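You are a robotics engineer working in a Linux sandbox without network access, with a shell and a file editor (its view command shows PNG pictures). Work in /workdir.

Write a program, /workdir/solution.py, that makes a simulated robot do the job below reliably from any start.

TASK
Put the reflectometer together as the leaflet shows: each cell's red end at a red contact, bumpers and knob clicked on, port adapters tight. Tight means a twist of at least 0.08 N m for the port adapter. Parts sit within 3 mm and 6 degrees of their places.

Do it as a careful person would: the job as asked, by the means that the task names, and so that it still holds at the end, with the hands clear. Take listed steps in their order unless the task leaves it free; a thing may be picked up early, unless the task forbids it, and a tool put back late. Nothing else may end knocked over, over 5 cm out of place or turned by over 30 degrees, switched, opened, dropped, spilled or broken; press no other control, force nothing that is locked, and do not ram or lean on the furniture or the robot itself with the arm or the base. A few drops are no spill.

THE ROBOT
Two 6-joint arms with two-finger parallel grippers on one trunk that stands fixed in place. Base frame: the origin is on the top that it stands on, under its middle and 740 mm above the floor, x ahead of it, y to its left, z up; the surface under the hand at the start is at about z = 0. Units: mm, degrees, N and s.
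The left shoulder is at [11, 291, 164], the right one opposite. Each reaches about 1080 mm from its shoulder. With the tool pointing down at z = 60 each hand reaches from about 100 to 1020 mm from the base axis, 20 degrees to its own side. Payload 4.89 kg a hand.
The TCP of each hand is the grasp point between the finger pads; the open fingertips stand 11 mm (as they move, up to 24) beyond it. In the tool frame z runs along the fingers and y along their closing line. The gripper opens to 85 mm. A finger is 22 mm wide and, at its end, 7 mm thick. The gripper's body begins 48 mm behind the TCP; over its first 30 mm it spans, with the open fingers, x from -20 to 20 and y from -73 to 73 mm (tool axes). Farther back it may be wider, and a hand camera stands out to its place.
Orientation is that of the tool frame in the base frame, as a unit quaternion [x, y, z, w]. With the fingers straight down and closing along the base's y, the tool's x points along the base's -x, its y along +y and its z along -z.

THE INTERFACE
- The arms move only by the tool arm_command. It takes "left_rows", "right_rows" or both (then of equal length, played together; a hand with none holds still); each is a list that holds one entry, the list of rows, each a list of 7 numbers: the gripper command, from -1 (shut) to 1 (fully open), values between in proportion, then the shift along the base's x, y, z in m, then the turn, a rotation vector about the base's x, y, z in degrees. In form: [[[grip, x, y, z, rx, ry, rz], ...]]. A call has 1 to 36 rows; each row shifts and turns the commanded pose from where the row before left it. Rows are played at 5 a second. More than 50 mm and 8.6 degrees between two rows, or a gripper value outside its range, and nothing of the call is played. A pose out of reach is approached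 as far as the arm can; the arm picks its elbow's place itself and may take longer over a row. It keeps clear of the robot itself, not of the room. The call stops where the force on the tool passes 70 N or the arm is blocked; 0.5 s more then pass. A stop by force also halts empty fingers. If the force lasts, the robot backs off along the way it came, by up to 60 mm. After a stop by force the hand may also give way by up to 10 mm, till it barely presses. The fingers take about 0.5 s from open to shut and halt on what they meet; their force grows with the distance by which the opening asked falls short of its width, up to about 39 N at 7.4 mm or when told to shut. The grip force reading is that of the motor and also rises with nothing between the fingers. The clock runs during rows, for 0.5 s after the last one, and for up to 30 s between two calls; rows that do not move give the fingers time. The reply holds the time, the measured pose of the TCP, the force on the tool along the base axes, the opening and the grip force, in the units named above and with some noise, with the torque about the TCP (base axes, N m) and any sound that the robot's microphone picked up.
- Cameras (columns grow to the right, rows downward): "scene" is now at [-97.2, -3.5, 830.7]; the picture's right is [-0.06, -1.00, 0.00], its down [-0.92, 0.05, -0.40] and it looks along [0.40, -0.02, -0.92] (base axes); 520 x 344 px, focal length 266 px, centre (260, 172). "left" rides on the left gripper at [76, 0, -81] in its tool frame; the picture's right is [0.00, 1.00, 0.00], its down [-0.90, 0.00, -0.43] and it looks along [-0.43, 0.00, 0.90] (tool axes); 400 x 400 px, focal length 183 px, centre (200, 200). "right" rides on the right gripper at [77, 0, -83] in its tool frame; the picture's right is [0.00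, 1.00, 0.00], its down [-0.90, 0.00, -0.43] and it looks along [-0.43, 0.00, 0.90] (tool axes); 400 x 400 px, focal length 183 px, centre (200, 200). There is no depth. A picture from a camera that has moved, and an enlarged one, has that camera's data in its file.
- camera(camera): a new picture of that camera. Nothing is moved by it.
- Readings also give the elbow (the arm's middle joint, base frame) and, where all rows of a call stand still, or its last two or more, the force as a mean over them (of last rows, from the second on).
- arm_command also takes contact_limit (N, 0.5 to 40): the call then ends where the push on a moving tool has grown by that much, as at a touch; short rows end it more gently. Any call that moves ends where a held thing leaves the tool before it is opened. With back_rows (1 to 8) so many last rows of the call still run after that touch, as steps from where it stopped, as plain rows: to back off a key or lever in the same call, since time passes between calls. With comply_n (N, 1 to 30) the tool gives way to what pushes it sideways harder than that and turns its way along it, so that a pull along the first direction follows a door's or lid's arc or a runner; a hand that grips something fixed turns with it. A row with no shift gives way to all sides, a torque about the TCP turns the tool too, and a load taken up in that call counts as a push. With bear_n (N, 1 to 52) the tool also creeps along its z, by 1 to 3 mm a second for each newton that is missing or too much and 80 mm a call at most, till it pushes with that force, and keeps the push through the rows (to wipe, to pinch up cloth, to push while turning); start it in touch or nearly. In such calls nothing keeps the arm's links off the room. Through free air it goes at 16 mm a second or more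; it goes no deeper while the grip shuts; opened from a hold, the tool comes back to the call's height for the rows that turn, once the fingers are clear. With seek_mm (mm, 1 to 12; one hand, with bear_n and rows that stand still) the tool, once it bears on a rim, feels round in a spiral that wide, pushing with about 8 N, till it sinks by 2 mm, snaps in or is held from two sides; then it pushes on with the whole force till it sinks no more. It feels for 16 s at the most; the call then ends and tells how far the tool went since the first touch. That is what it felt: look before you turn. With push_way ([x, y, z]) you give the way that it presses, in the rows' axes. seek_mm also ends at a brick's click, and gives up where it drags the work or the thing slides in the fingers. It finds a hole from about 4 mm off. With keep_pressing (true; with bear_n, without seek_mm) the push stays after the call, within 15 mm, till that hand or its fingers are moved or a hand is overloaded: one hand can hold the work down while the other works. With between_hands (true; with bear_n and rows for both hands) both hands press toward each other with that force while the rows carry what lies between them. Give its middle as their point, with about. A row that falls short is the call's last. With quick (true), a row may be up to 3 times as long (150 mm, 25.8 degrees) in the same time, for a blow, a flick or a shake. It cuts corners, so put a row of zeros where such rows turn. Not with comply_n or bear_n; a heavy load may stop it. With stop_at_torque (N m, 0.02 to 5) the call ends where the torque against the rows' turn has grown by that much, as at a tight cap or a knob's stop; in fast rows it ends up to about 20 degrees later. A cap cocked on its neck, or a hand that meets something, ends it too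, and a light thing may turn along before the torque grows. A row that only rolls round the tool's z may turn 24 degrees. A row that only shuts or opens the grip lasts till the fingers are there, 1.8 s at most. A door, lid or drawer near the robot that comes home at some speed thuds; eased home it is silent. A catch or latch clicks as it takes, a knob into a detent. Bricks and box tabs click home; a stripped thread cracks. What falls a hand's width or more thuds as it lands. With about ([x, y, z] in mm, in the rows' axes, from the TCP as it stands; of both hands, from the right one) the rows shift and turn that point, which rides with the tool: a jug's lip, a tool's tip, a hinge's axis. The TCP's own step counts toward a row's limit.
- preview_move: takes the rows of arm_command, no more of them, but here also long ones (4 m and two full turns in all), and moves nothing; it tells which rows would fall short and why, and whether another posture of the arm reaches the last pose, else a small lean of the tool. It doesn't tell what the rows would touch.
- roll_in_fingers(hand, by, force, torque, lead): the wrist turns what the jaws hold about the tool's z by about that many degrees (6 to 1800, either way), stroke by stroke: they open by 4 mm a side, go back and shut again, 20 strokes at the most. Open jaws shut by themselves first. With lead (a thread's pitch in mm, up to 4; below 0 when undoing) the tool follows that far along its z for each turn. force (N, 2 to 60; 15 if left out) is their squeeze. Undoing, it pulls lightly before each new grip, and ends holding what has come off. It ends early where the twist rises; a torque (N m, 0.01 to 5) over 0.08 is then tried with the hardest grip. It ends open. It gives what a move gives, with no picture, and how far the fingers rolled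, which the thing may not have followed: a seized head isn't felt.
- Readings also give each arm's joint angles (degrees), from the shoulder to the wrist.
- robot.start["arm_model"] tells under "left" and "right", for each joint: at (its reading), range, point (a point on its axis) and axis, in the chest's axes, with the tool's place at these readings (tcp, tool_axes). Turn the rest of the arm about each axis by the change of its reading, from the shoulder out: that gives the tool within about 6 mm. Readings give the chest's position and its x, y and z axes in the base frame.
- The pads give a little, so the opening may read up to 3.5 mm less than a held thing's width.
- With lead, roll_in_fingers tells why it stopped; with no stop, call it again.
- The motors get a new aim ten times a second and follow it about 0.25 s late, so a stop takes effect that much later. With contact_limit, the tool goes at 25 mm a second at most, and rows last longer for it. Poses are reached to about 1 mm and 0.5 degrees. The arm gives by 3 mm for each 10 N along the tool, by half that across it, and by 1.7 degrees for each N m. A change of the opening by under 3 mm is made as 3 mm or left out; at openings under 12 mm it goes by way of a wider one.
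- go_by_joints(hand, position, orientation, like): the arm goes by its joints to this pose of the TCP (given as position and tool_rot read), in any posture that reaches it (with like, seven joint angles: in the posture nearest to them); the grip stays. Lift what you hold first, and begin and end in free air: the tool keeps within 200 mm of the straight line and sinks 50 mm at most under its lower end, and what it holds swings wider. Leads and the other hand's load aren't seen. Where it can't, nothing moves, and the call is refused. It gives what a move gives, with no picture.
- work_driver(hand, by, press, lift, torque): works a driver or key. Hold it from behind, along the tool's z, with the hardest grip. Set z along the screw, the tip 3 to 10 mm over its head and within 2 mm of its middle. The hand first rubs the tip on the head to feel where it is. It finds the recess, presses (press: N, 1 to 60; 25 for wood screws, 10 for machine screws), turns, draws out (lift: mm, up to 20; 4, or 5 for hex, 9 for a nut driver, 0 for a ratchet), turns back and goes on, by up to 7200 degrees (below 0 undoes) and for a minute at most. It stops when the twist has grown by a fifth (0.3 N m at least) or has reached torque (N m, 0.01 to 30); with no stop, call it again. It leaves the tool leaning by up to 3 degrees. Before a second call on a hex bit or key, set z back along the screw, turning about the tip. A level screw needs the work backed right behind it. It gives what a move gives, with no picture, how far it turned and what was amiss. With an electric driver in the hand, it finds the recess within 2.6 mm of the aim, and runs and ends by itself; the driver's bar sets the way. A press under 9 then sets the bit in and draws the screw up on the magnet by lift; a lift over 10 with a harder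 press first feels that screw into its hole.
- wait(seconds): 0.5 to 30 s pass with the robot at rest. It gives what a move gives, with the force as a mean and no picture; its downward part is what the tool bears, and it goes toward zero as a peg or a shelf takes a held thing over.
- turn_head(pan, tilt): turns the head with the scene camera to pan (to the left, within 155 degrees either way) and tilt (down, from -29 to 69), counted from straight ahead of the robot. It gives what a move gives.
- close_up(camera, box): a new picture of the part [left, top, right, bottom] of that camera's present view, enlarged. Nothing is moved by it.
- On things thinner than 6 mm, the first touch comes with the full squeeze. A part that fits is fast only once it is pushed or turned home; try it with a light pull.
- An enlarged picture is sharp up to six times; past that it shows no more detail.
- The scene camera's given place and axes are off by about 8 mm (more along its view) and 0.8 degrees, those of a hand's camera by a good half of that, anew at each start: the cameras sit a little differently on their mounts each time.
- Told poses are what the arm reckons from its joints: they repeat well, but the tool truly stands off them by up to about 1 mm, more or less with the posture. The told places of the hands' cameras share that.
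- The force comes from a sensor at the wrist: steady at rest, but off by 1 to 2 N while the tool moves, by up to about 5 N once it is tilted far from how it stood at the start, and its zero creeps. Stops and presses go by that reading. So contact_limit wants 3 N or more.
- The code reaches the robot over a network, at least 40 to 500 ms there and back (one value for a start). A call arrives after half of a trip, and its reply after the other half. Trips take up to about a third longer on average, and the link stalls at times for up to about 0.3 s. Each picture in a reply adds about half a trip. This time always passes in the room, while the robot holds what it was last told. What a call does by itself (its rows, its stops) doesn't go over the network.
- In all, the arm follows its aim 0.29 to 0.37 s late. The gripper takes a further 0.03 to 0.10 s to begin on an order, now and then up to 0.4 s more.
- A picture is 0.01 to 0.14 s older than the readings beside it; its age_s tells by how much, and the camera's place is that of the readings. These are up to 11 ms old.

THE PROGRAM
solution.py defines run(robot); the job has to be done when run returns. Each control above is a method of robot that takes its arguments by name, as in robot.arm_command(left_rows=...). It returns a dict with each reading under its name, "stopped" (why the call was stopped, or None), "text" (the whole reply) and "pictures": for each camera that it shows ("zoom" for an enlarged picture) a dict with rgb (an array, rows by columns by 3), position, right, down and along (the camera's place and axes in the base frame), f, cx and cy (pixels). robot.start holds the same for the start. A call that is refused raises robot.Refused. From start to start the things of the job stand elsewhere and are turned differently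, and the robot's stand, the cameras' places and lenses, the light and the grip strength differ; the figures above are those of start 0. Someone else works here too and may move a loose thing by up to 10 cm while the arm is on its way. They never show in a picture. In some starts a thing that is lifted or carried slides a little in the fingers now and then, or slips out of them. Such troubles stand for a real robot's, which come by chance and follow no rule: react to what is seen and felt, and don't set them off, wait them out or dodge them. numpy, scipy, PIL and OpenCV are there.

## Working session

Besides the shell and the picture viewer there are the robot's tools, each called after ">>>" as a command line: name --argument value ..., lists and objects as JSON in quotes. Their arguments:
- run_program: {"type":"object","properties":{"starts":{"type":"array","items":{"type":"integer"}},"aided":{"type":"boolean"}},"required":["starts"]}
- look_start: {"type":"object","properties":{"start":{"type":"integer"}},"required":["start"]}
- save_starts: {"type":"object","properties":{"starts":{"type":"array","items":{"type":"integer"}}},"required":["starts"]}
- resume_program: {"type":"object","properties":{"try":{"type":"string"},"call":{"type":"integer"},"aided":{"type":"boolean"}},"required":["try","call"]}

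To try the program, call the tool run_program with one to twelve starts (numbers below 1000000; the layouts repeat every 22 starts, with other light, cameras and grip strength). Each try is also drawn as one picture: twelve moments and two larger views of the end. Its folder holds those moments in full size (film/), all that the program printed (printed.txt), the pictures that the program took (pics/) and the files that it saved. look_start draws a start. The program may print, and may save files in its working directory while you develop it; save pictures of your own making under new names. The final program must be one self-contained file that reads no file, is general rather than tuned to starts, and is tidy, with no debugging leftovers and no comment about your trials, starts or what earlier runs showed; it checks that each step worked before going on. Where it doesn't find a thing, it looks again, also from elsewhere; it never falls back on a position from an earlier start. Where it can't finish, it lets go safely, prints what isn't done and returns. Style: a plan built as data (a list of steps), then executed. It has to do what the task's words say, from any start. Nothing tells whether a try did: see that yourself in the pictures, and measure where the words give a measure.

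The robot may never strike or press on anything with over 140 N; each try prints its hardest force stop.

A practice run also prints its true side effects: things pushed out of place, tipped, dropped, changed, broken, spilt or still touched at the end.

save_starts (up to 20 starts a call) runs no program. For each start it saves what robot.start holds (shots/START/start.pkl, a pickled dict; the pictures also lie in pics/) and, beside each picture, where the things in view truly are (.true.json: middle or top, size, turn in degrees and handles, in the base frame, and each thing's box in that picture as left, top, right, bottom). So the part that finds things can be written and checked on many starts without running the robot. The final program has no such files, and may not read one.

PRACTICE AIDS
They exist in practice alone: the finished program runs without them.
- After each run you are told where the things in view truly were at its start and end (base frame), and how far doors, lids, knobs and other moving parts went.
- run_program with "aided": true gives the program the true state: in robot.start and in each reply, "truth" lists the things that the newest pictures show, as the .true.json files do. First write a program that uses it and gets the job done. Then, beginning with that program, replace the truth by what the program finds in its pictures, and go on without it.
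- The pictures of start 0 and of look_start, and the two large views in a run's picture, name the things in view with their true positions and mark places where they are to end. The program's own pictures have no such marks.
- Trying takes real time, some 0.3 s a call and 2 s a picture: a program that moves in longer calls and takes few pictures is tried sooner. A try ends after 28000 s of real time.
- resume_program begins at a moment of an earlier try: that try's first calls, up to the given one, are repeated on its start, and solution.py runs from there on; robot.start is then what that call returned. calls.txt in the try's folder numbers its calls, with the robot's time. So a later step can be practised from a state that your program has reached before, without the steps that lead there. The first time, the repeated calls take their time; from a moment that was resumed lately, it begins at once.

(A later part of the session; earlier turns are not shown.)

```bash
        kind, points, picks = thing.kind, self.near(thing.pose, thing.kind, thing), []
        seats = [self.seat_of(step) @ turn for turn in alike(kind)]
        leans = [(0, True), (0, False)] + [(lean, direct) for lean in (15, 25, 35, 45) for direct in (True, False)]
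        for lean, direct in leans:
            toll = lean / 3 + 10 * bool(lean) + 14 * (not direct)
            if direct and lean and (not kind.period or lean > 35) or any(pick.cost < toll for pick in picks):
                continue
            for arm, grip in itertools.product(self.rig.arms, kind.grips):
                onward = None
                for turn in range(0, 360, 180 if kind.period else 15):
                    grasp = grasp_pose(kind, grip, turn, lean, direct)
                    tool = thing.pose @ grasp
                    cost = self.strain(arm, tool, grip.width + 8, points)
                    if cost == np.inf:
                        continue
                    cost += self.strain(arm, self.backed_off(tool), grip.width + 8, points)
                    if direct and (kind.period or onward is None):
                        onward = self.deliveries(arm, kind, inv(grasp), grip.width, seats)
                    cost += (onward[0][0] if onward else np.inf) if direct else 0
                    cost += toll + grip.cost + abs(arm.posture(tool) - arm.posture(arm.aim)) @ [0.02, 0, 0, 0.005, 0, 0]
                    cost += 25 * sum(arm is by and norm((tool - tried)[:3, 3]) < 25
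                                     and norm(spin_of(tool @ inv(tried))) < 9 + 20 * (not lean)
                                     for by, tried in self.failed_picks)
                    if cost < np.inf:
                        picks.append(Pick(arm, grip, grasp, lean, direct, cost))
        return sorted(picks, key=lambda pick: pick.cost)

    def backed_off(self, tool):
        """The tool drawn back along its fingers until they are above everything."""
        return tool @ at(z=min(0, (self.ceiling + 26 - tool[2, 3]) / tool[2, 2]))

    def lookout(self, pick, thing):
        """A pose near the pick from which the camera sees the thing as nearly from above as it can."""
        above, points = self.backed_off(thing.pose @ pick.grasp), self.obstacles()
        points = points[points[:, 2] > 40]
        lifted = shifted(above, UP * max(0, thing.kind.radius - 60))
        across = (thing.pose - lifted @ pick.arm.camera)[:3, 3] * [1, 1, 0]
        across += lifted[:3, 0] * [1, 1, 0] * max(0, thing.kind.radius - 40) * 0.8
        for share in (0.9, 0.6, 0.3):
            tool = shifted(lifted, share * across)
            if self.room(pick.arm, tool) > 32 and gap(hand_boxes(70), tool, points) > 10:
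                return tool
        return above

    def clearing(self, arm):
        """Free places on the bench to which an arm can move what it holds, the best first."""
        kind, points, held = arm.held, self.obstacles()[::3], arm.aim @ arm.hold
        points = points[points[:, 2] < 150]
        spots = []
        for x, y in itertools.product(range(130, 470, 20), range(-400, 401, 20)):
            reach = norm([x, y] - arm.shoulder[:2])
            if 290 < reach < 650:
                free = norm(points[:, :2] - [x, y], axis=1).min() - kind.size[1] / 2
                spots.append((max(0, 60 - free) + norm(held[:2, 3] - [x, y]) / 25, x, y))
        options = []
        for cost, x, y in sorted(spots)[:14]:
            close = points[norm(points[:, :2] - [x, y], axis=1) < 260]
            for turn in range(-180, 180, 20):
                place = at(x, y, 0, yaw_of(held) + turn)
                free = min(gap(kind.bounds, place, close), 35)
                if free > 8:
                    strain = self.strain(arm, place @ inv(arm.hold), arm.reading("opening") + 10, close)
                    options.append((cost / 2 + strain + abs(turn) / 30 + (35 - free) / 2, place))
        return [place for cost, place in sorted(options, key=lambda option: option[0]) if cost < np.inf]

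    # ---- taking a part

    def choose(self, kind):
        if not any(thing.kind is kind for thing in self.loose):
            self.survey()
        found = [thing for thing in self.loose if thing.kind is kind]
        if not found:
            raise Setback(f"no {kind.name} was found")
        return min(found, key=lambda thing: norm((thing.pose - self.work.pose)[:2, 3]) - 500 * thing.seen_close)

    def sight(self, arm, thing):
        """Measures a loose thing with the hand's camera; where it is gone, looks round for it."""
        kind, others = thing.kind, self.bodies(thing)
        view = arm.look(thing.cloud, 16)
        pose, _ = sweep(view, kind.solids, thing.pose, others, 14, kind.period and 5, 12 * (kind.radius > 80))
        pose, merit = confirm(view, kind, pose, others, kind.radius > 80 or kind is CELL)
        note("sighted", kind.name, pose, merit, "off", (pose - thing.pose)[:3, 3]); show(view, kind.solids, pose, others)  #DEV
        if merit < 0.35:
            self.loose.remove(thing)
            around = carry(thing.pose, [(x, y, 0) for x, y in corners_of(130, 130)])
            self.list_loose(Chart(arm.look(around), thing.pose[:2, 3] + [[-220], [220]]), [kind])
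            raise Setback(f"the {kind.name} is not where it was seen")
        for other in self.loose:
            if not other.seen_close and other is not thing and norm((other.pose - pose)[:2, 3]) < 140:
                other.pose = shifted(other.pose, (pose - thing.pose)[:3, 3] * [1, 1, 0] * (not thing.seen_close))
        thing.pose, thing.seen_close = pose, True

    def take(self, thing, step):
        """Picks a thing up and gives the pick that was used."""
        for _ in range(10):
            picks = self.picks(thing, step)
            if not picks:
                break
            pick = picks[0]
            arm, tool, lookout = pick.arm, thing.pose @ pick.grasp, self.lookout(pick, thing)
            note("pick", thing.kind.name, thing.pose, arm.name, pick.grip, pick.lean, pick.direct, pick.cost, arm.posture(tool), "room", self.room(arm, tool))  #DEV
            self.park(self.rig.other(arm))
            arm.grip = (pick.grip.width + 9) / 42.5 - 1
            if arm.can_go(*self.route(arm, arm.aim, lookout), self.backed_off(tool), tool):
                self.travel(arm, lookout)
                self.sight(arm, thing)
                self.close_on(thing, pick)
                return pick
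            self.failed_picks.append((arm, tool))
        raise Setback(f"no hand can get at the {thing.kind.name}")

    def close_on(self, thing, pick):
        arm, tool = pick.arm, thing.pose @ pick.grasp
        above = self.backed_off(tool)
        self.failed_picks.append((arm, tool))
        arm.go(above)
        if not arm.creep(tool, 5, 5):
            arm.go(self.backed_off(arm.aim))
            raise Setback(f"the fingers met something on the way down to the {thing.kind.name}")
        opening = arm.jaws(0)
        if not -4.5 < opening - pick.grip.width < 2:
            arm.jaws(max(opening, pick.grip.width) + 9)
            arm.go(above)
            raise Setback(f"the fingers shut to {opening} mm on the {thing.kind.name}")
        self.failed_picks.pop()
        self.loose.remove(thing)
        slid = (inv(arm.pose) @ tool)[:3, 3] * [1, 0, 1]
        arm.held, arm.hold = thing.kind, at(*slid) @ inv(pick.grasp)

    def bring(self, arm, place):
        """Carries what an arm holds to above a place."""
        kind, tool = arm.held, place @ inv(arm.hold)
        clear = self.backed_off(shifted(arm.aim, UP * 4))
        self.travel(arm, self.hover(tool, place, kind), self.hover(clear, clear @ arm.hold, kind))

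    def check_hold(self, arm, view):
        """Measures how the part sits in the fingers."""
        kind, others, expected = arm.held, self.bodies(), arm.pose @ arm.hold
        result = fit([view], kind.solids, expected, others, kind.freedom((3, 3, 3), (1, 1, 1)))
        note("in hand", kind.name, result.support, result.edges, "tool axes", inv(arm.pose)[:3, :3] @ (result.pose - expected)[:3, 3], inv(arm.pose)[:3, :3] @ spin_of(result.pose @ inv(expected))); show(view, kind.solids, result.pose, others)  #DEV
        if kind.period:
            arm.hold = inv(arm.pose) @ result.pose

    def let_go(self, arm, spare=5.0):
        """Opens the fingers and lifts the hand; gives the thing where it should now be."""
        thing = Thing(arm.held, arm.pose @ arm.hold, True)
        arm.jaws(arm.reading("opening") + 2 + spare)
        arm.held = None
        arm.go(self.backed_off(arm.aim), pace=25)
        return thing

    def set_down(self, arm):
        """Moves what an arm holds to a free place, from where it can be taken better."""
        places = self.clearing(arm)
        if not places:
            raise Setback(f"there is no free place for the {arm.held.name}")
        note("set down at", places[0])  #DEV
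        self.bring(arm, places[0])
        tool = places[0] @ inv(arm.hold)
        arm.creep(shifted(tool, UP * 4), 5, 5) and arm.creep(shifted(tool, -UP * 1), 1, 3)
        self.loose.append(self.let_go(arm, 8))

    # ---- fitting a part

    def find_work(self, arm):
        """Measures where the assembly stands."""
        work, load = self.work, [(arm.held.solids, arm.pose @ arm.hold)] if arm.held else []
        view, others = arm.look(work.cloud, 5), self.bodies(work) + load
        pose, _ = sweep(view, work.kind.solids, work.pose, others, 8, 2)
        result = fit([view], work.kind.solids, pose, others, (5, 5, 2, 0.1, 0.1, 3))
        note("work", result.pose, result.support, result.edges); show(view, work.kind.solids, result.pose, others)  #DEV
        if result.support < 0.4:
            raise Setback("the assembly is not where it was")
        work.pose = at(*result.pose[:3, 3], yaw_of(result.pose))
        return view

    def fit_in(self, arm, step):
        """Brings the held part to its seat and makes it fast there."""
        kind, width = arm.held, arm.reading("opening") + 2
        seats = [self.seat_of(step) @ turn for turn in alike(kind)]
        options = self.deliveries(arm, kind, arm.hold, width, seats, arm.posture(arm.aim)[3])
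        if not options:
            raise Setback(f"the hand cannot bring the {kind.name} to its place")
        turn = inv(self.seat_of(step)) @ options[0][1]
        note("delivery cost", options[0][0])  #DEV
        for _ in range(3):
            self.bring(arm, self.seat_of(step) @ turn)
            self.check_hold(arm, arm.look(carry(arm.pose @ arm.hold, kind.cloud), 6))
            self.find_work(arm)
            goal = self.seat_of(step) @ turn @ inv(arm.hold)
            if self.lower(arm, step, goal):
                return
        raise Setback(f"the {kind.name} does not go into its place")

    def lower(self, arm, step, goal):
        entry = shifted(goal, UP * (step.depth + 2.5))
        arm.go(shifted(goal, UP * (arm.aim[2, 3] - goal[2, 3])))
        if not arm.creep(entry, 5, 5):
            return False
        for _ in range(3):
            miss = (entry - arm.pose)[:3, 3] * [1, 1, 0]
            note("trim", miss, spin_of(entry @ inv(arm.pose)))  #DEV
            if norm(miss) < 0.25:
                break
            arm.play([shifted(arm.aim, miss + UP * 1.5), shifted(arm.aim, miss)])
        arm.creep(shifted(arm.aim, -UP * (step.depth + 5.5)), 1.2, 4)
        proud = (arm.pose - goal)[2, 3]
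        note("proud", proud, (arm.pose - goal)[:2, 3])  #DEV
        if step.finish == "click":
            arm.bear(30, 10)
            note("proud", (arm.pose - goal)[:3, 3])  #DEV
            return True
        if step.finish == "screw":
            arm.command("roll_in_fingers", hand=arm.name, by=1800, force=20, torque=0.14, lead=1)
            note("proud", (arm.pose - goal)[:3, 3])  #DEV
            return True
        return proud < 2

    def inspect(self, arm, step, thing):
        """Checks that a part that was let go sits in its place, and adds it to the assembly."""
        self.find_work(arm)
        kind, view = thing.kind, arm.look(thing.cloud, 8)
        result = fit([view], kind.solids, thing.pose, self.bodies(), kind.freedom((3, 3, 3), (1, 1, 3)))
        off = inv(self.seat_of(step)) @ result.pose
        note("inspect", kind.name, off, result.support, result.edges); show(view, kind.solids, result.pose, self.bodies())  #DEV
        seat = self.base_of(step).pose @ step.seat
        if kind.radius > 80:
            seat = seat @ at(*off[:2, 3], 0, yaw_of(off))
        self.fitted.append(Thing(kind, seat))
        self.work.kind = Kind("assembly", [solid.moved(part.pose) for part in self.fitted for solid in part.kind.solids],
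                              "orange", 360)

    def perform(self, step):
        for _ in range(4):
            pick = self.take(self.choose(step.kind), step)
            if pick.direct:
                self.fit_in(pick.arm, step)
                self.inspect(pick.arm, step, self.let_go(pick.arm))
                return
            self.set_down(pick.arm)


def run(robot):
    robot = Spy(robot)  #DEV
    job = Job(robot)
    if not restore(job):  #DEV
        job.survey()
    for step in PLAN[len(job.fitted) - 1:]:
        checkpoint(job, step)  #DEV
        job.perform(step)
E
cat > dev/harness.py <<'E'
import pickle, time, os
_T0 = time.time()
_N = [0]
_PICS = [0]
def _fmt(a):
    if isinstance(a, np.ndarray) and a.shape == (4, 4):
        return "<%.2f %.2f %.2f y%.2f t%.2f>" % (*a[:3, 3], yaw_of(a), tilt_of(a))
    if isinstance(a, np.ndarray):
        return "[" + " ".join("%.2f" % v for v in a.ravel()) + "]"
    if isinstance(a, (float, np.floating)):
        return "%.2f" % a
    if isinstance(a, Grip):
        return "grip(%g,%g,y%g,w%g)" % (a.x, a.y, a.yaw, a.width)
    return str(a)
def note(*a):
    with open("log.txt", "a") as f:
        print(*[_fmt(x) for x in a], file=f)
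class Spy:
    def __init__(s, r):
        s.r, s.start, s.Refused = r, r.start, r.Refused
    def __getattr__(s, name):
        def call(**k):
            _N[0] += 1
            try:
                r = getattr(s.r, name)(**k)
            except s.Refused as e:
                note("    #%d" % _N[0], name, "REFUSED", e)
                raise
            h = k.get("hand") or ("left" if "left_rows" in k else "right" if "right_rows" in k else None)
            o = {a: b for a, b in k.items() if not a.endswith("_rows") and a not in ("hand", "push_way")}
            if name == "preview_move":
                note("    #%d" % _N[0], "preview", r["text"][:200])
            elif h:
                known = ("left", "right", "time", "chest", "head", "text", "pictures", "stopped", "truth")
                extra = {a: b for a, b in r.items() if not a.startswith(known)}
                note("    #%d" % _N[0], "t%.0f/%.0f" % (r["time"], time.time() - _T0), h[0], len(k.get(h + "_rows", [[]])[0]), o or "", r[h + "_position"], "F", r[h + "_wrist_force"], "Tz", r[h + "_wrist_torque"][2],
                     "o", r[h + "_opening"], r[h + "_finger_force"], r["stopped"] or "", extra or "")
            if "truth" in r and r.get("pictures"):
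                s.truth = r["truth"]
            return r
        return call
def record(arm, picture, view):
    _PICS[0] += 1
    if view is not None:
        view.number = _N[0]
    os.makedirs("rec", exist_ok=True)
    d = dict(picture, rgb=cv2.imencode(".png", np.clip(picture["rgb"], 0, 255).astype(np.uint8))[1])
    if arm:
        d.update(mount=arm.mount, gain=arm.gain, tool=arm.pose, opening=arm.reading("opening"), held=arm.held and arm.held.name, hold=arm.hold, hand=arm.name)
    if _JOB:
        d["state"] = _state(_JOB[0])
    pickle.dump(d, open("rec/%04d.pkl" % _N[0], "wb"))
def show(view, solids, pose, others=()):
    im = (255 * (np.clip(view.rgb, 0, 255) / 255) ** .8).astype(np.uint8)
    o = Outline(view, solids, pose, others)
    if len(o.points):
        px = view.project(carry(pose, o.points)); t, f = o.match(pose, .6)
        ok = f & (norm(t - px, axis=1) < 1.6 * np.maximum(.7, .25 * o.scale))
        for p, a in zip(px, ok):
            cv2.circle(im, tuple(np.round(p * 8).astype(int)), 6, (0, 255, 0) if a else (255, 0, 255), -1, cv2.LINE_AA, 3)
    os.makedirs("fit", exist_ok=True)
    name = "fit/%04d" % getattr(view, "number", _N[0])
    while os.path.exists(name + ".jpg"):
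        name += "b"
    cv2.imwrite(name + ".jpg", im[..., ::-1])
    note("      shown", name)
_JOB = []
def _state(job):
    return dict(leaflet=job.leaflet and job.leaflet.pose, work=job.work and job.work.pose, loose=[(t.kind.name, t.pose, t.seen_close) for t in job.loose],
                fitted=[(t.kind.name, t.pose) for t in job.fitted], mount=job.rig.mount,
                arms=[(a.mount, a.gain, a.calibrated, a.aim, a.grip, a.held and a.held.name, a.hold) for a in job.rig.arms])
def checkpoint(job, step):
    note("=== step", len(job.fitted), step.kind.name, "call", _N[0])
    pickle.dump(_state(job), open("state_%02d.pkl" % len(job.fitted), "wb"))
    if STOP and len(job.fitted) > STOP:
        raise KeyboardInterrupt("stop")
def load_state(job, s):
    kinds = {k.name: k for k in LOOSE + [BACK]}
    job.leaflet = Thing(LEAFLET, s["leaflet"])
    job.fitted = [Thing(kinds[n], p) for n, p in s["fitted"]]
    job.work = Thing(Kind("assembly", [so.moved(p.pose) for p in job.fitted for so in p.kind.solids], "orange", 360), s["work"], True)
    job.loose = [Thing(kinds[n], p, c) for n, p, c in s["loose"]]
    job.rig.mount = s["mount"]
    for a, v in zip(job.rig.arms, s["arms"]):
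        a.mount, a.gain, a.calibrated, a.aim, a.grip = v[:5]
        a.held, a.hold = v[5] and kinds[v[5]], v[6]
def restore(job):
    _JOB.append(job)
    if not RESUME or job.rig.state["time"] < 5:
        return False
    load_state(job, pickle.load(open(RESUME, "rb")))
    return True
E
cat > build.py <<'E'
"""build.py final | dev [resume_state.pkl] [stop] [patchfile]"""
import sys,glob,re
mode=sys.argv[1]
parts=[open(f).read().rstrip('\n')+'\n' for f in sorted(glob.glob('src/*.py'))]
s=parts[0]+'\n'+'\n\n'.join(parts[1:])
if mode=='final':
    s=''.join(l for l in s.splitlines(True) if '#DEV' not in l)
else:
    a=dict(x.split('=') for x in sys.argv[2:])
    s+='\nRESUME=%r\nSTOP=%r\n'%(a.get('resume') and '/workdir/'+a['resume'],int(a.get('stop',0)))+open('dev/harness.py').read()
    if 'patch' in a: s+=open(a['patch']).read()
open('solution.py','w').write(s)
compile(s,'solution.py','exec')
E
python3 build.py dev; cat > tmp/t4.py <<'E'
import sys;sys.path.insert(0,'.')
src=open('tmp/t3.py').read()
import solution; from solution import *
exec(src[src.index('def mosaic'):src.index('def rect')])
L=[];solution.note=lambda *a:L.append(a)
for s in eval(sys.argv[1]):
    S=pickle.load(open(f'runs/007_start{s}/shots.pkl','rb'));m=mosaic(S);v=View(m,np.eye(4));g=white_balance(v);v=View(m,np.eye(4),g)
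    t0=time.time();ch=Chart(v,WORK_AREA);lf=find_leaflet(ch);t1=time.time();sh=find_shell(ch,BACK);t2=time.time()
    things=[Thing(LEAFLET,lf),Thing(BACK,sh)];out=[]
    for k in LOOSE:
        L.clear();f=find_loose(ch,k,things)[:k.count];things+=f
        mine=[a[4] for a in L if any(np.allclose(a[2],t.pose[:3,3]) for t in f)]
        rest=[(round(a[4],2),a[2][:2].astype(int).tolist()) for a in L if all(norm(a[2][:2]-t.pose[:2,3])>20 for t in f) and a[4]>.4]
        out.append(k.name[:6]+(' %.2f'%min(mine) if mine else '')+(' MISS' if len(f)<k.count else '')+(' '+str(max(rest)) if rest else ''))
    print('start',s,solution._fmt(lf),solution._fmt(sh),'%.1f %.1f %.1f'%(t1-t0,t2-t1,time.time()-t2),'; '.join(out))
E
python3 tmp/t4.py "(1,24,26,5,6,29,8,31)"
```

```text
start 1 <484.33 96.00 0.00 y1.61 t0.00> <151.36 122.41 -5.83 y-2.68 t0.00> 0.3 2.4 23.5 front  0.61; keypad 0.88; cell 0.77; cell t 0.68; board  MISS; displa 0.88; laser  0.80; detect 0.86; green  0.71; yellow 0.66; blue k 0.73; red ke 0.71; corner 0.88; port a 0.89; jog kn 0.71
start 24 <467.61 -8.67 0.00 y-1.66 t0.00> <246.83 20.19 7.37 y-80.16 t0.00> 0.3 2.1 13.1 front  0.85; keypad 0.91; cell 0.94; cell t 0.88; board  MISS; displa 0.82; laser  0.93 (0.41, [410, 261]); detect 0.99; green  0.73; yellow 0.72; blue k 0.75; red ke 0.71; corner 0.89; port a 0.96; jog kn 0.70
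start 26 <492.33 80.33 0.00 y-0.00 t0.00> <219.00 105.56 5.54 y178.89 t0.00> 0.3 3.3 21.2 front  0.85; keypad 0.84; cell 0.89; cell t 0.70; board  MISS; displa 0.76; laser  0.86 (0.44, [489, 325]); detect 0.86; green  0.75; yellow 0.79; blue k 0.70; red ke 0.72; corner 0.87; port a 0.94; jog kn 0.66
start 5 <481.00 -6.17 0.00 y-3.32 t0.00> <315.78 22.64 2.62 y-91.78 t0.00> 0.3 3.5 21.1 front  0.89; keypad 0.88; cell 0.85; cell t 0.72; board  MISS (0.49, [438, 272]); displa 0.97; laser  1.00 (0.52, [405, 245]); detect 1.00; green  MISS; yellow 0.74; blue k 0.75; red ke 0.76; corner 0.90 MISS; port a 0.96; jog kn 0.63
start 6 <502.37 -105.83 0.00 y0.44 t0.00> <284.29 -86.75 8.48 y-89.22 t0.00> 0.3 3.8 17.4 front  0.82; keypad 0.90; cell 0.75; cell t 0.85; board  MISS; displa 0.73; laser  0.84 (0.41, [301, -581]); detect MISS; green  0.77; yellow 0.78; blue k MISS; red ke 0.72; corner 0.87; port a 0.91; jog kn 0.64
start 29 <521.33 -8.17 0.00 y1.37 t0.00> <304.66 24.07 21.87 y-91.81 t0.00> 0.4 3.5 12.8 front  0.83; keypad 0.88; cell 0.77; cell t 0.60; board  MISS; displa MISS (0.48, [123, 17]); laser  0.76; detect 0.81; green  0.72; yellow 0.73; blue k 0.73; red ke 0.76; corner 0.87; port a 0.98; jog kn 0.77
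start 8 <516.70 -95.47 0.00 y-1.88 t0.00> <294.42 -45.80 -4.36 y-88.22 t0.00> 0.3 2.8 16.1 front  0.87; keypad 0.84; cell 0.92; cell t 0.71; board  MISS (0.42, [424, 182]); displa 0.98 (0.49, [135, -73]); laser  0.97 (0.43, [18, 64]); detect 1.00; green  0.75; yellow 0.69; blue k 0.83; red ke 0.73; corner 0.89 MISS; port a 0.95; jog kn 0.75
start 31 <514.33 -97.83 0.00 y-0.00 t0.00> <250.72 -77.31 -0.34 y-176.21 t0.00> 0.3 2.7 15.7 front  0.71; keypad 0.84; cell 0.76; cell t 0.66; board  MISS; displa 0.87; laser  0.80 (0.43, [413, 210]); detect 0.69; green  0.76; yellow 0.71; blue k MISS; red ke 0.81; corner 0.88; port a 0.88; jog kn 0.72
```

```bash
cd /workdir; ls; wc -l src/*.py dev/*.py build.py; cat src/00_head.py src/10_geometry.py
```

```text
build.py
dev
mont.py
pics
runs
sh.py
shots
solution.py
src
start0
tmp
   13 src/00_head.py
  203 src/10_geometry.py
  128 src/20_parts.py
  222 src/30_vision.py
  139 src/40_survey.py
  225 src/50_arm.py
  435 src/60_job.py
   18 dev/ba.py
   49 dev/base.py
   25 dev/e1.py
   37 dev/e2.py
   37 dev/e3.py
   19 dev/e4.py
   41 dev/fitpar.py
   92 dev/harness.py
   13 build.py
 1696 total
"""Assembles the reflectometer as its leaflet shows."""

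import copy
import itertools
import math
from collections import namedtuple
from dataclasses import dataclass, field

import cv2
import numpy as np
from numpy.linalg import norm
from scipy.spatial.transform import Rotation

# --------------------------------------------------------------------------- poses

UP = np.array([0.0, 0.0, 1.0])


def spin(vector):
    return Rotation.from_rotvec(vector, degrees=True).as_matrix()


def spin_of(matrix):
    return Rotation.from_matrix(matrix[:3, :3]).as_rotvec(degrees=True)


def frame(rotation=None, position=(0, 0, 0)):
    pose = np.eye(4)
    pose[:3, 3] = position
    if rotation is not None:
        pose[:3, :3] = rotation[:3, :3]
    return pose


def at(x=0.0, y=0.0, z=0.0, yaw=0.0):
    c, s = math.cos(math.radians(yaw)), math.sin(math.radians(yaw))
    return np.array([[c, -s, 0, x], [s, c, 0, y], [0, 0, 1, z], [0, 0, 0, 1.0]])


def inv(pose):
    return frame(pose[:3, :3].T, -pose[:3, :3].T @ pose[:3, 3])


def carry(pose, points):
    return np.asarray(points, float) @ pose[:3, :3].T + pose[:3, 3]


def unit(vectors):
    return vectors / (norm(vectors, axis=-1, keepdims=True) + 1e-12)


def wrap(angle, period=360.0):
    return (angle + period / 2) % period - period / 2


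def yaw_of(pose):
    return math.degrees(math.atan2(-pose[0, 1], pose[1, 1]))


def tilt_of(pose):
    return math.degrees(math.acos(np.clip(pose[2, 2], -1, 1)))


def shifted(pose, shift):
    return frame(pose, pose[:3, 3] + shift)


def nudged(pose, step):
    """The pose shifted by step[:3] and turned by step[3:], both in its own axes."""
    return pose @ frame(spin(step[3:]), step[:3])


# --------------------------------------------------------------------------- solids

PAINT = {
    "table": (122, 127, 136), "hole": (55, 57, 62), "black": (58, 58, 62), "finger": (25, 25, 25),
    "white": (232, 230, 230), "grey": (155, 158, 164), "glass": (160, 163, 172), "tray": (220, 214, 202),
    "steel": (212, 212, 218), "chrome": (212, 212, 218), "brass": (245, 222, 150), "gilt": (235, 195, 90),
    "orange": (240, 112, 45), "red": (205, 48, 52), "yellow": (250, 205, 60), "green": (50, 160, 72),
    "blue": (45, 75, 200), "teal": (50, 122, 146), "board": (42, 118, 66),
}
SIDE_PAINT = {"brass": (85, 62, 20)}
MIRRORS = ("chrome", "gilt")


class Solid:
    """A convex piece of a part: its bounding planes, and points and tangents along its edges."""

    def __init__(self, planes, points, tangents, paint, drum=None):
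        self.planes, self.points, self.tangents = np.array(planes, float), points, tangents
        self.paint, self.drum = paint, drum
        self.middle = (points.max(0) + points.min(0)) / 2
        self.radius = norm(points - self.middle, axis=1).max() * 1.1 + 0.5

    def moved(self, pose):
        normals = self.planes[:, :3] @ pose[:3, :3].T
        return Solid(np.c_[normals, self.planes[:, 3] + normals @ pose[:3, 3]], carry(pose, self.points),
                     self.tangents @ pose[:3, :3].T, self.paint, self.drum and (pose @ self.drum[0], *self.drum[1:]))

    def edges(self, eye):
        """Edge points and tangents, with the outline that a drum's side has from the eye."""
        if self.drum is None or self.drum[1] < 2.5:
            return self.points, self.tangents
        foot, height, r0, r1 = self.drum
        x, y, z = carry(inv(foot), eye)
        count = int(min(height / 2.1 + 1, 14))
        share = np.tile((np.arange(count) + 0.5) / count, 2)
        graze = math.acos(np.clip((r0 + (r1 - r0) * z / height) / (math.hypot(x, y) + 1e-6), -1, 1))
        angle = math.atan2(y, x) + np.repeat([graze, -graze], count)
        out = np.c_[np.cos(angle), np.sin(angle), 0 * angle]
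        side = out * (r1 - r0) + UP * height
        return (np.vstack([self.points, carry(foot, out * r0 + side * share[:, None])]),
                np.vstack([self.tangents, unit(side) @ foot[:3, :3].T]))

    def cloud(self):
        """Points on the edges and all over the first face, which is the top."""
        normal, across = self.planes[0, :3], unit(np.cross(self.planes[0, :3], self.planes[2, :3]))
        axes = np.array([across, np.cross(normal, across)])
        spans = [np.linspace(a.min() + 0.01, a.max() - 0.01, int(min(np.ptp(a) / 3.5, 50)) + 2)
                 for a in axes @ self.points.T]
        grid = np.stack(np.meshgrid(*spans), -1).reshape(-1, 2) @ axes + normal * self.planes[0, 3]
        return np.vstack([self.points, grid[np.all(grid @ self.planes[:, :3].T < self.planes[:, 3] + 0.01, 1)]])


def prism(corners, z0, z1, paint):
    """An upright prism over a convex, anticlockwise polygon."""
    planes, points, tangents = [[0, 0, 1, z1], [0, 0, -1, -z0]], [], []
    for a, b in zip(corners, corners[1:] + corners[:1]):
        out = unit(np.array([b[1] - a[1], a[0] - b[0]], float))
        planes.append([*out, 0, out @ a])
        lines = [((*a, z1), (*b, z1)), ((*a, z0), (*b, z0)), ((*a, z0), (*a, z1))]
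        for start, end in np.array(lines[:3 if z1 - z0 > 0.5 else 1], float):
            count = int(min(norm(end - start) / 2.9 + 1, 14))
            points.append(start + np.outer((np.arange(count) + 0.7) / (count + 0.4), end - start))
            tangents.append(np.tile(unit(end - start), (count, 1)))
    return Solid(planes, np.vstack(points), np.vstack(tangents), paint)


def box(x, y, long, wide, z0, z1, paint):
    corners = [(x + i * long / 2, y + j * wide / 2) for i, j in ((1, 1), (-1, 1), (-1, -1), (1, -1))]
    return prism(corners, z0, z1, paint)


def drum(x, y, radius, z0, z1, paint, top=None):
    """An upright cylinder, or a cone's stump where the top has a radius of its own."""
    top = radius if top is None else top
    slope = (radius - top) / (z1 - z0)
    planes = [[0, 0, 1, z1], [0, 0, -1, -z0]]
    for angle in np.linspace(0, 2 * np.pi, 24, endpoint=False):
        c, s = math.cos(angle), math.sin(angle)
        planes.append(np.array([c, s, slope, c * x + s * y + radius + slope * z0]) / math.hypot(1, slope))
    angle = np.linspace(0, 2 * np.pi, int(8.1 + 2.3 * radius), endpoint=False)
    out = np.c_[np.cos(angle), np.sin(angle), 0 * angle]
    rims = [[x, y, z1] + out * top, [x, y, z0] + out * radius][:2 if z1 - z0 > 0.5 else 1]
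    tangents = np.tile(np.cross(UP, out), (len(rims), 1))
    return Solid(planes, np.vstack(rims), tangents, paint, (at(x, y, z0), z1 - z0, radius, top))


def patch(x, y, long, wide, z, paint):
    return box(x, y, long, wide, z, z + 0.05, paint)


def disc(x, y, radius, z, paint):
    return drum(x, y, radius, z, z + 0.05, paint)


def fence(x, y, long, wide, thick, z0, z1, paint):
    """Four walls round a rectangle of the given inner size."""
    return ([box(x + s * (long + thick) / 2, y, thick, wide + 2 * thick, z0, z1, paint) for s in (1, -1)]
            + [box(x, y + s * (wide + thick) / 2, long, thick, z0, z1, paint) for s in (1, -1)])


def octagon(x, y, cut):
    half = [(x, y - cut), (x - cut, y), (cut - x, y), (-x, y - cut)]
    return half + [(-a, -b) for a, b in half]


def corners_of(x, y):
    return [(x, y), (-x, -y), (-x, y), (x, -y)]


def cast(bodies, eye, rays):
    """For unit rays from the eye into (solids, pose) bodies: the depth, shaded colour
    and body of what they meet, and whether it is a metal side that mirrors its surroundings."""
    depth, owner, mirror = np.full(len(rays), 1e6), np.full(len(rays), -1), np.zeros(len(rays), bool)
    colour = np.tile(np.array(PAINT["table"], float), (len(rays), 1))
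    for index, (solids, pose) in enumerate(bodies):
        origin, ways = carry(inv(pose), eye), rays @ pose[:3, :3]
        to = np.array([solid.middle for solid in solids]) - origin
        passing = (to ** 2).sum(1) - (ways @ to.T) ** 2 < np.array([solid.radius for solid in solids]) ** 2
        for which in np.flatnonzero(passing.any(0)):
            solid, near = solids[which], np.flatnonzero(passing[:, which])
            rate = ways[near] @ solid.planes[:, :3].T + 1e-12
            reach = (solid.planes[:, 3] - solid.planes[:, :3] @ origin) / rate
            entering = np.where(rate < 0, reach, -np.inf)
            face, enter = entering.argmax(1), entering.max(1)
            hit = (enter < np.where(rate > 0, reach, np.inf).min(1)) & (enter > 0) & (enter < depth[near])
            upward = np.clip(solid.planes[face[hit], :3] @ pose[2, :3], 0, 1)
            near = near[hit]
            depth[near], owner[near] = enter[hit], index
            mirror[near] = (upward < 0.9) & (solid.paint in MIRRORS)
            top = np.array(PAINT[solid.paint])
            side = np.array(SIDE_PAINT.get(solid.paint, 0.36 * top))
            colour[near] = side + np.outer(upward ** 2, top - side)
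    return depth, colour, owner, mirror


def gap(boxes, pose, points, radii=0.0):
    """The least distance from posed boxes (low and high corners) to points or balls."""
    if not len(points):
        return np.inf
    local = carry(inv(pose), points)[:, None]
    outside = np.maximum(boxes[:, 0] - local, local - boxes[:, 1])
    distance = norm(np.maximum(outside, 0), axis=2) + np.minimum(outside.max(2), 0)
    return float((distance.min(1) - radii).min())
```

```bash
cd /workdir; cat src/20_parts.py
```

```text
# --------------------------------------------------------------------------- the parts

# Where the fingertips go in a part's frame, the yaw of the hand there, the width held and a penalty.
Grip = namedtuple("Grip", "x y z yaw width cost", defaults=[0.0])


class Kind:
    """A kind of thing: its model with the origin under its middle, its colour and its grips.

    It looks the same after each turn by period degrees; 0 means that it is round.
    """

    def __init__(self, name, solids, tint, period, grips=(), count=1):
        self.name, self.solids, self.tint, self.period = name, solids, tint, period
        self.grips, self.count = grips, count
        self.cloud = np.vstack([solid.cloud() for solid in solids])
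        self.bounds = np.array([[self.cloud.min(0), self.cloud.max(0)]])
        self.size = np.ptp(self.cloud, axis=0)
        self.radius = norm(self.cloud[:, :2], axis=1).max()
        self.turns = np.array([name != "cell", 1, period > 0], float)

    def freedom(self, shift, turn):
        return (*shift, *(self.turns * turn))


POSTS = corners_of(98, 56)
BAYS = [(-66, 1), (-34, -1), (-2, 1)]
KEYS = {"green": (36, -6), "yellow": (64, -6), "blue": (36, -33), "red": (64, -33)}
PORTS = [(-56, 40), (-16, 40)]
SHAFT = (50, 27)


def back_shell():
    outer, inner = octagon(98, 56, 18), octagon(95, 53, 16.8)
    solids = [prism(inner, 0, 3, "black")]
    solids += [prism([outer[i - 1], outer[i], inner[i], inner[i - 1]], 0, 27, "black") for i in range(8)]
    for x, y in POSTS:
        solids += [drum(x, y, 12, 0, 27, "orange"), drum(x, y, 3, 27, 43, "chrome"),
                   drum(x, y, 3, 43, 44, "chrome", 2.3)]
    for x, y in corners_of(72, 44):
        solids += [drum(x, y, 4, 3, 24, "black"), drum(x, y, 1.7, 24, 31, "gilt", 1.1)]
    for x, red in BAYS:
        solids += [box(x, 35.2 * red, 14, 4, 3, 20, "red"), box(x, -35.2 * red, 14, 4, 3, 20, "chrome"),
                   patch(x, 22.6 * red, 7, 1.9, 3, "white"), patch(x, 22.6 * red, 1.9, 7, 3, "white"),
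                   patch(x, -19.4 * red, 6.6, 3.3, 3, "white")]
        solids += [box(x + a, b, 3, 3, 3, 13, "black") for a, b in corners_of(11.1, 24)]
    return solids + fence(34, 0, 27, 61, 2.4, 3, 8, "grey") + fence(72, 0, 23, 39, 2.4, 3, 8, "grey")


def keypad_board():
    solids = [box(0, 0, 160, 100, 0, 2, "board"), *fence(-32, -4, 88.8, 56.8, 2.4, 2, 5, "white"),
              box(*SHAFT, 16, 16, 2, 11, "chrome"), drum(*SHAFT, 2.3, 11, 26.4, "gilt"),
              box(7, 41, 30, 14, 2, 12, "chrome")]
    solids += [disc(x, y, 2.6, 2, "hole") for x, y in corners_of(72, 44)]
    solids += [disc(*KEYS[colour], 10, 2, colour) for colour in ("green", "yellow", "red")]
    for x, y in KEYS.values():
        solids += [drum(x, y, 2.5, 2, 7, "white"), drum(x, y, 2.5, 7, 8, "white", 1.8)]
    chips = [(-44, 39, 14, 12), (-24, 39, 10, 10), (-50, -42, 14, 8), (-28, -42, 10, 8), (-8, -42, 14, 8)]
    return solids + [box(*chip, 2, 3.2, "black") for chip in chips]


def front_shell():
    solids = [prism(octagon(98, 56, 18.5), 0, 13, "teal"), patch(-32, -4, 82, 50, 13, "hole"),
              disc(*SHAFT, 4.2, 13, "hole"), box(-36, 40.5, 66, 21, 13, 22, "teal")]
    for x, y in POSTS:
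        solids += [drum(x, y, 10.8, 0, 6, "teal"), disc(x, y, 4, 6, "hole")]
    solids += [disc(x, y, 8, 13, "hole") for x, y in KEYS.values()]
    return solids + [drum(x, y, 3.1, 22, 28, "chrome") for x, y in PORTS]


def cell():
    lying = frame(spin([0, 90, 0]), (0, 0, 9))
    return [solid.moved(lying) for solid in (drum(0, 0, 9, -32, 19.5, "green"), drum(0, 0, 9, 19.5, 31.5, "red"),
                                             drum(0, 0, 7, -32.5, -32, "chrome"), drum(0, 0, 3, 31.5, 32.5, "chrome"))]


def key_cap(colour):
    solids = [drum(0, 0, 9, 0, 2, colour), drum(0, 0, 7, 2, 16.8, colour), drum(0, 0, 7, 16.8, 19, colour, 5.3)]
    return Kind(colour + " key cap", solids, colour, 0, [Grip(0, 0, 6, 0, 14)])


def cell_tray():
    pegs = [box(x + a, b, 3, 3, 6, 16, "tray") for x in (-38, 0, 38) for a, b in corners_of(11.3, 24)]
    return [box(0, 0, 126, 80, 0, 6, "tray"), *pegs]


BACK = Kind("back shell", back_shell(), "orange", 360)
CELL = Kind("cell", cell(), "green", 360, [Grip(x, 0, 3, 0, 18, abs(x) / 4) for x in (0, 7, -7)], 3)
LASER = Kind("laser module", [box(0, 0, 60, 26, 0, 17, "steel")], "pale", 180,
             [Grip(0, 0, 7, 0, 26), Grip(0, 0, 7, 90, 60, 1)])
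DETECTOR = Kind("detector module", [box(0, 0, 38, 22, 0, 17, "brass")], "yellow pale", 180,
                [Grip(0, 0, 7, 0, 22), Grip(0, 0, 7, 90, 38)])
BOARD = Kind("keypad board", keypad_board(), "green", 360, [Grip(4, 41, 4.5, 0, 14)])
DISPLAY = Kind("display module", [box(0, 0, 88, 56, 0, 11, "steel"), patch(0, 0, 84, 52, 11, "glass")],
               "pale", 180, [Grip(0, 0, 4.5, 0, 56)])
CAPS = {colour: key_cap(colour) for colour in KEYS}
FRONT = Kind("front shell", front_shell(), "teal", 360, [Grip(-13, 40.5, 14.3, 0, 21)])
BUMPER = Kind("corner bumper", [drum(0, 0, 12, 0, 13, "orange"), drum(0, 0, 12, 13, 16, "orange", 9.5)],
              "orange", 0, [Grip(0, 0, 3, 0, 24)], 4)
ADAPTER = Kind("port adapter", [drum(0, 0, 9.5, 0, 12, "steel"), drum(0, 0, 5, 12, 18, "chrome"),
                                drum(0, 0, 5, 18, 19, "chrome", 4.2), disc(0, 0, 1.4, 19, "finger")],
               "pale", 0, [Grip(0, 0, 3, 0, 19.5)], 2)
KNOB = Kind("jog knob", [drum(0, 0, 11.7, 0, 12.5, "grey"), drum(0, 0, 11.7, 12.5, 14.5, "grey", 10.2)],
            "pale", 0, [Grip(0, 0, 3, 0, 23.5)])
TRAY = Kind("cell tray", cell_tray(), "bright warm", 180)
STAND = Kind("board stand", [box(0, 0, 120, 72, 0, 4, "tray"), box(55, 0, 10, 72, 4, 16, "tray"),
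                             box(-55, 0, 10, 72, 4, 16, "tray")], "bright warm", 180)
LEAFLET = Kind("leaflet", [box(161, 0, 322, 420, 0, 3, "tray").moved(frame(spin([0, -55, 0])))], "warm", 360)
LOOSE = [FRONT, BOARD, CELL, TRAY, STAND, DISPLAY, LASER, DETECTOR, *CAPS.values(), BUMPER, ADAPTER, KNOB]

# --------------------------------------------------------------------------- the plan

# A part, the part that takes it, its place on that, the depth of the fit (mm) and how it is made fast.
Step = namedtuple("Step", "kind base seat depth finish")

PLAN = [
    *(Step(CELL, BACK, at(x, 0, 3, 90 * red), 17, "lay") for x, red in BAYS),
    Step(LASER, BACK, at(34, 0, 3, 90), 5, "lay"),
    Step(DETECTOR, BACK, at(72, 0, 3, 90), 5, "lay"),
    Step(BOARD, BACK, at(0, 0, 24), 7, "lay"),
    *(Step(CAPS[colour], BOARD, at(*KEYS[colour], 2), 6, "lay") for colour in ("red", "blue", "yellow", "green")),
    Step(DISPLAY, BOARD, at(-32, -4, 2), 3, "lay"),
    Step(FRONT, BACK, at(0, 0, 27), 17, "lay"),
    *(Step(BUMPER, BACK, at(x, y, 33), 11, "click") for x, y in POSTS),
    *(Step(ADAPTER, FRONT, at(x, y, 22), 6, "screw") for x, y in PORTS),
    Step(KNOB, BOARD, at(*SHAFT, 18), 8.5, "click"),
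]
```

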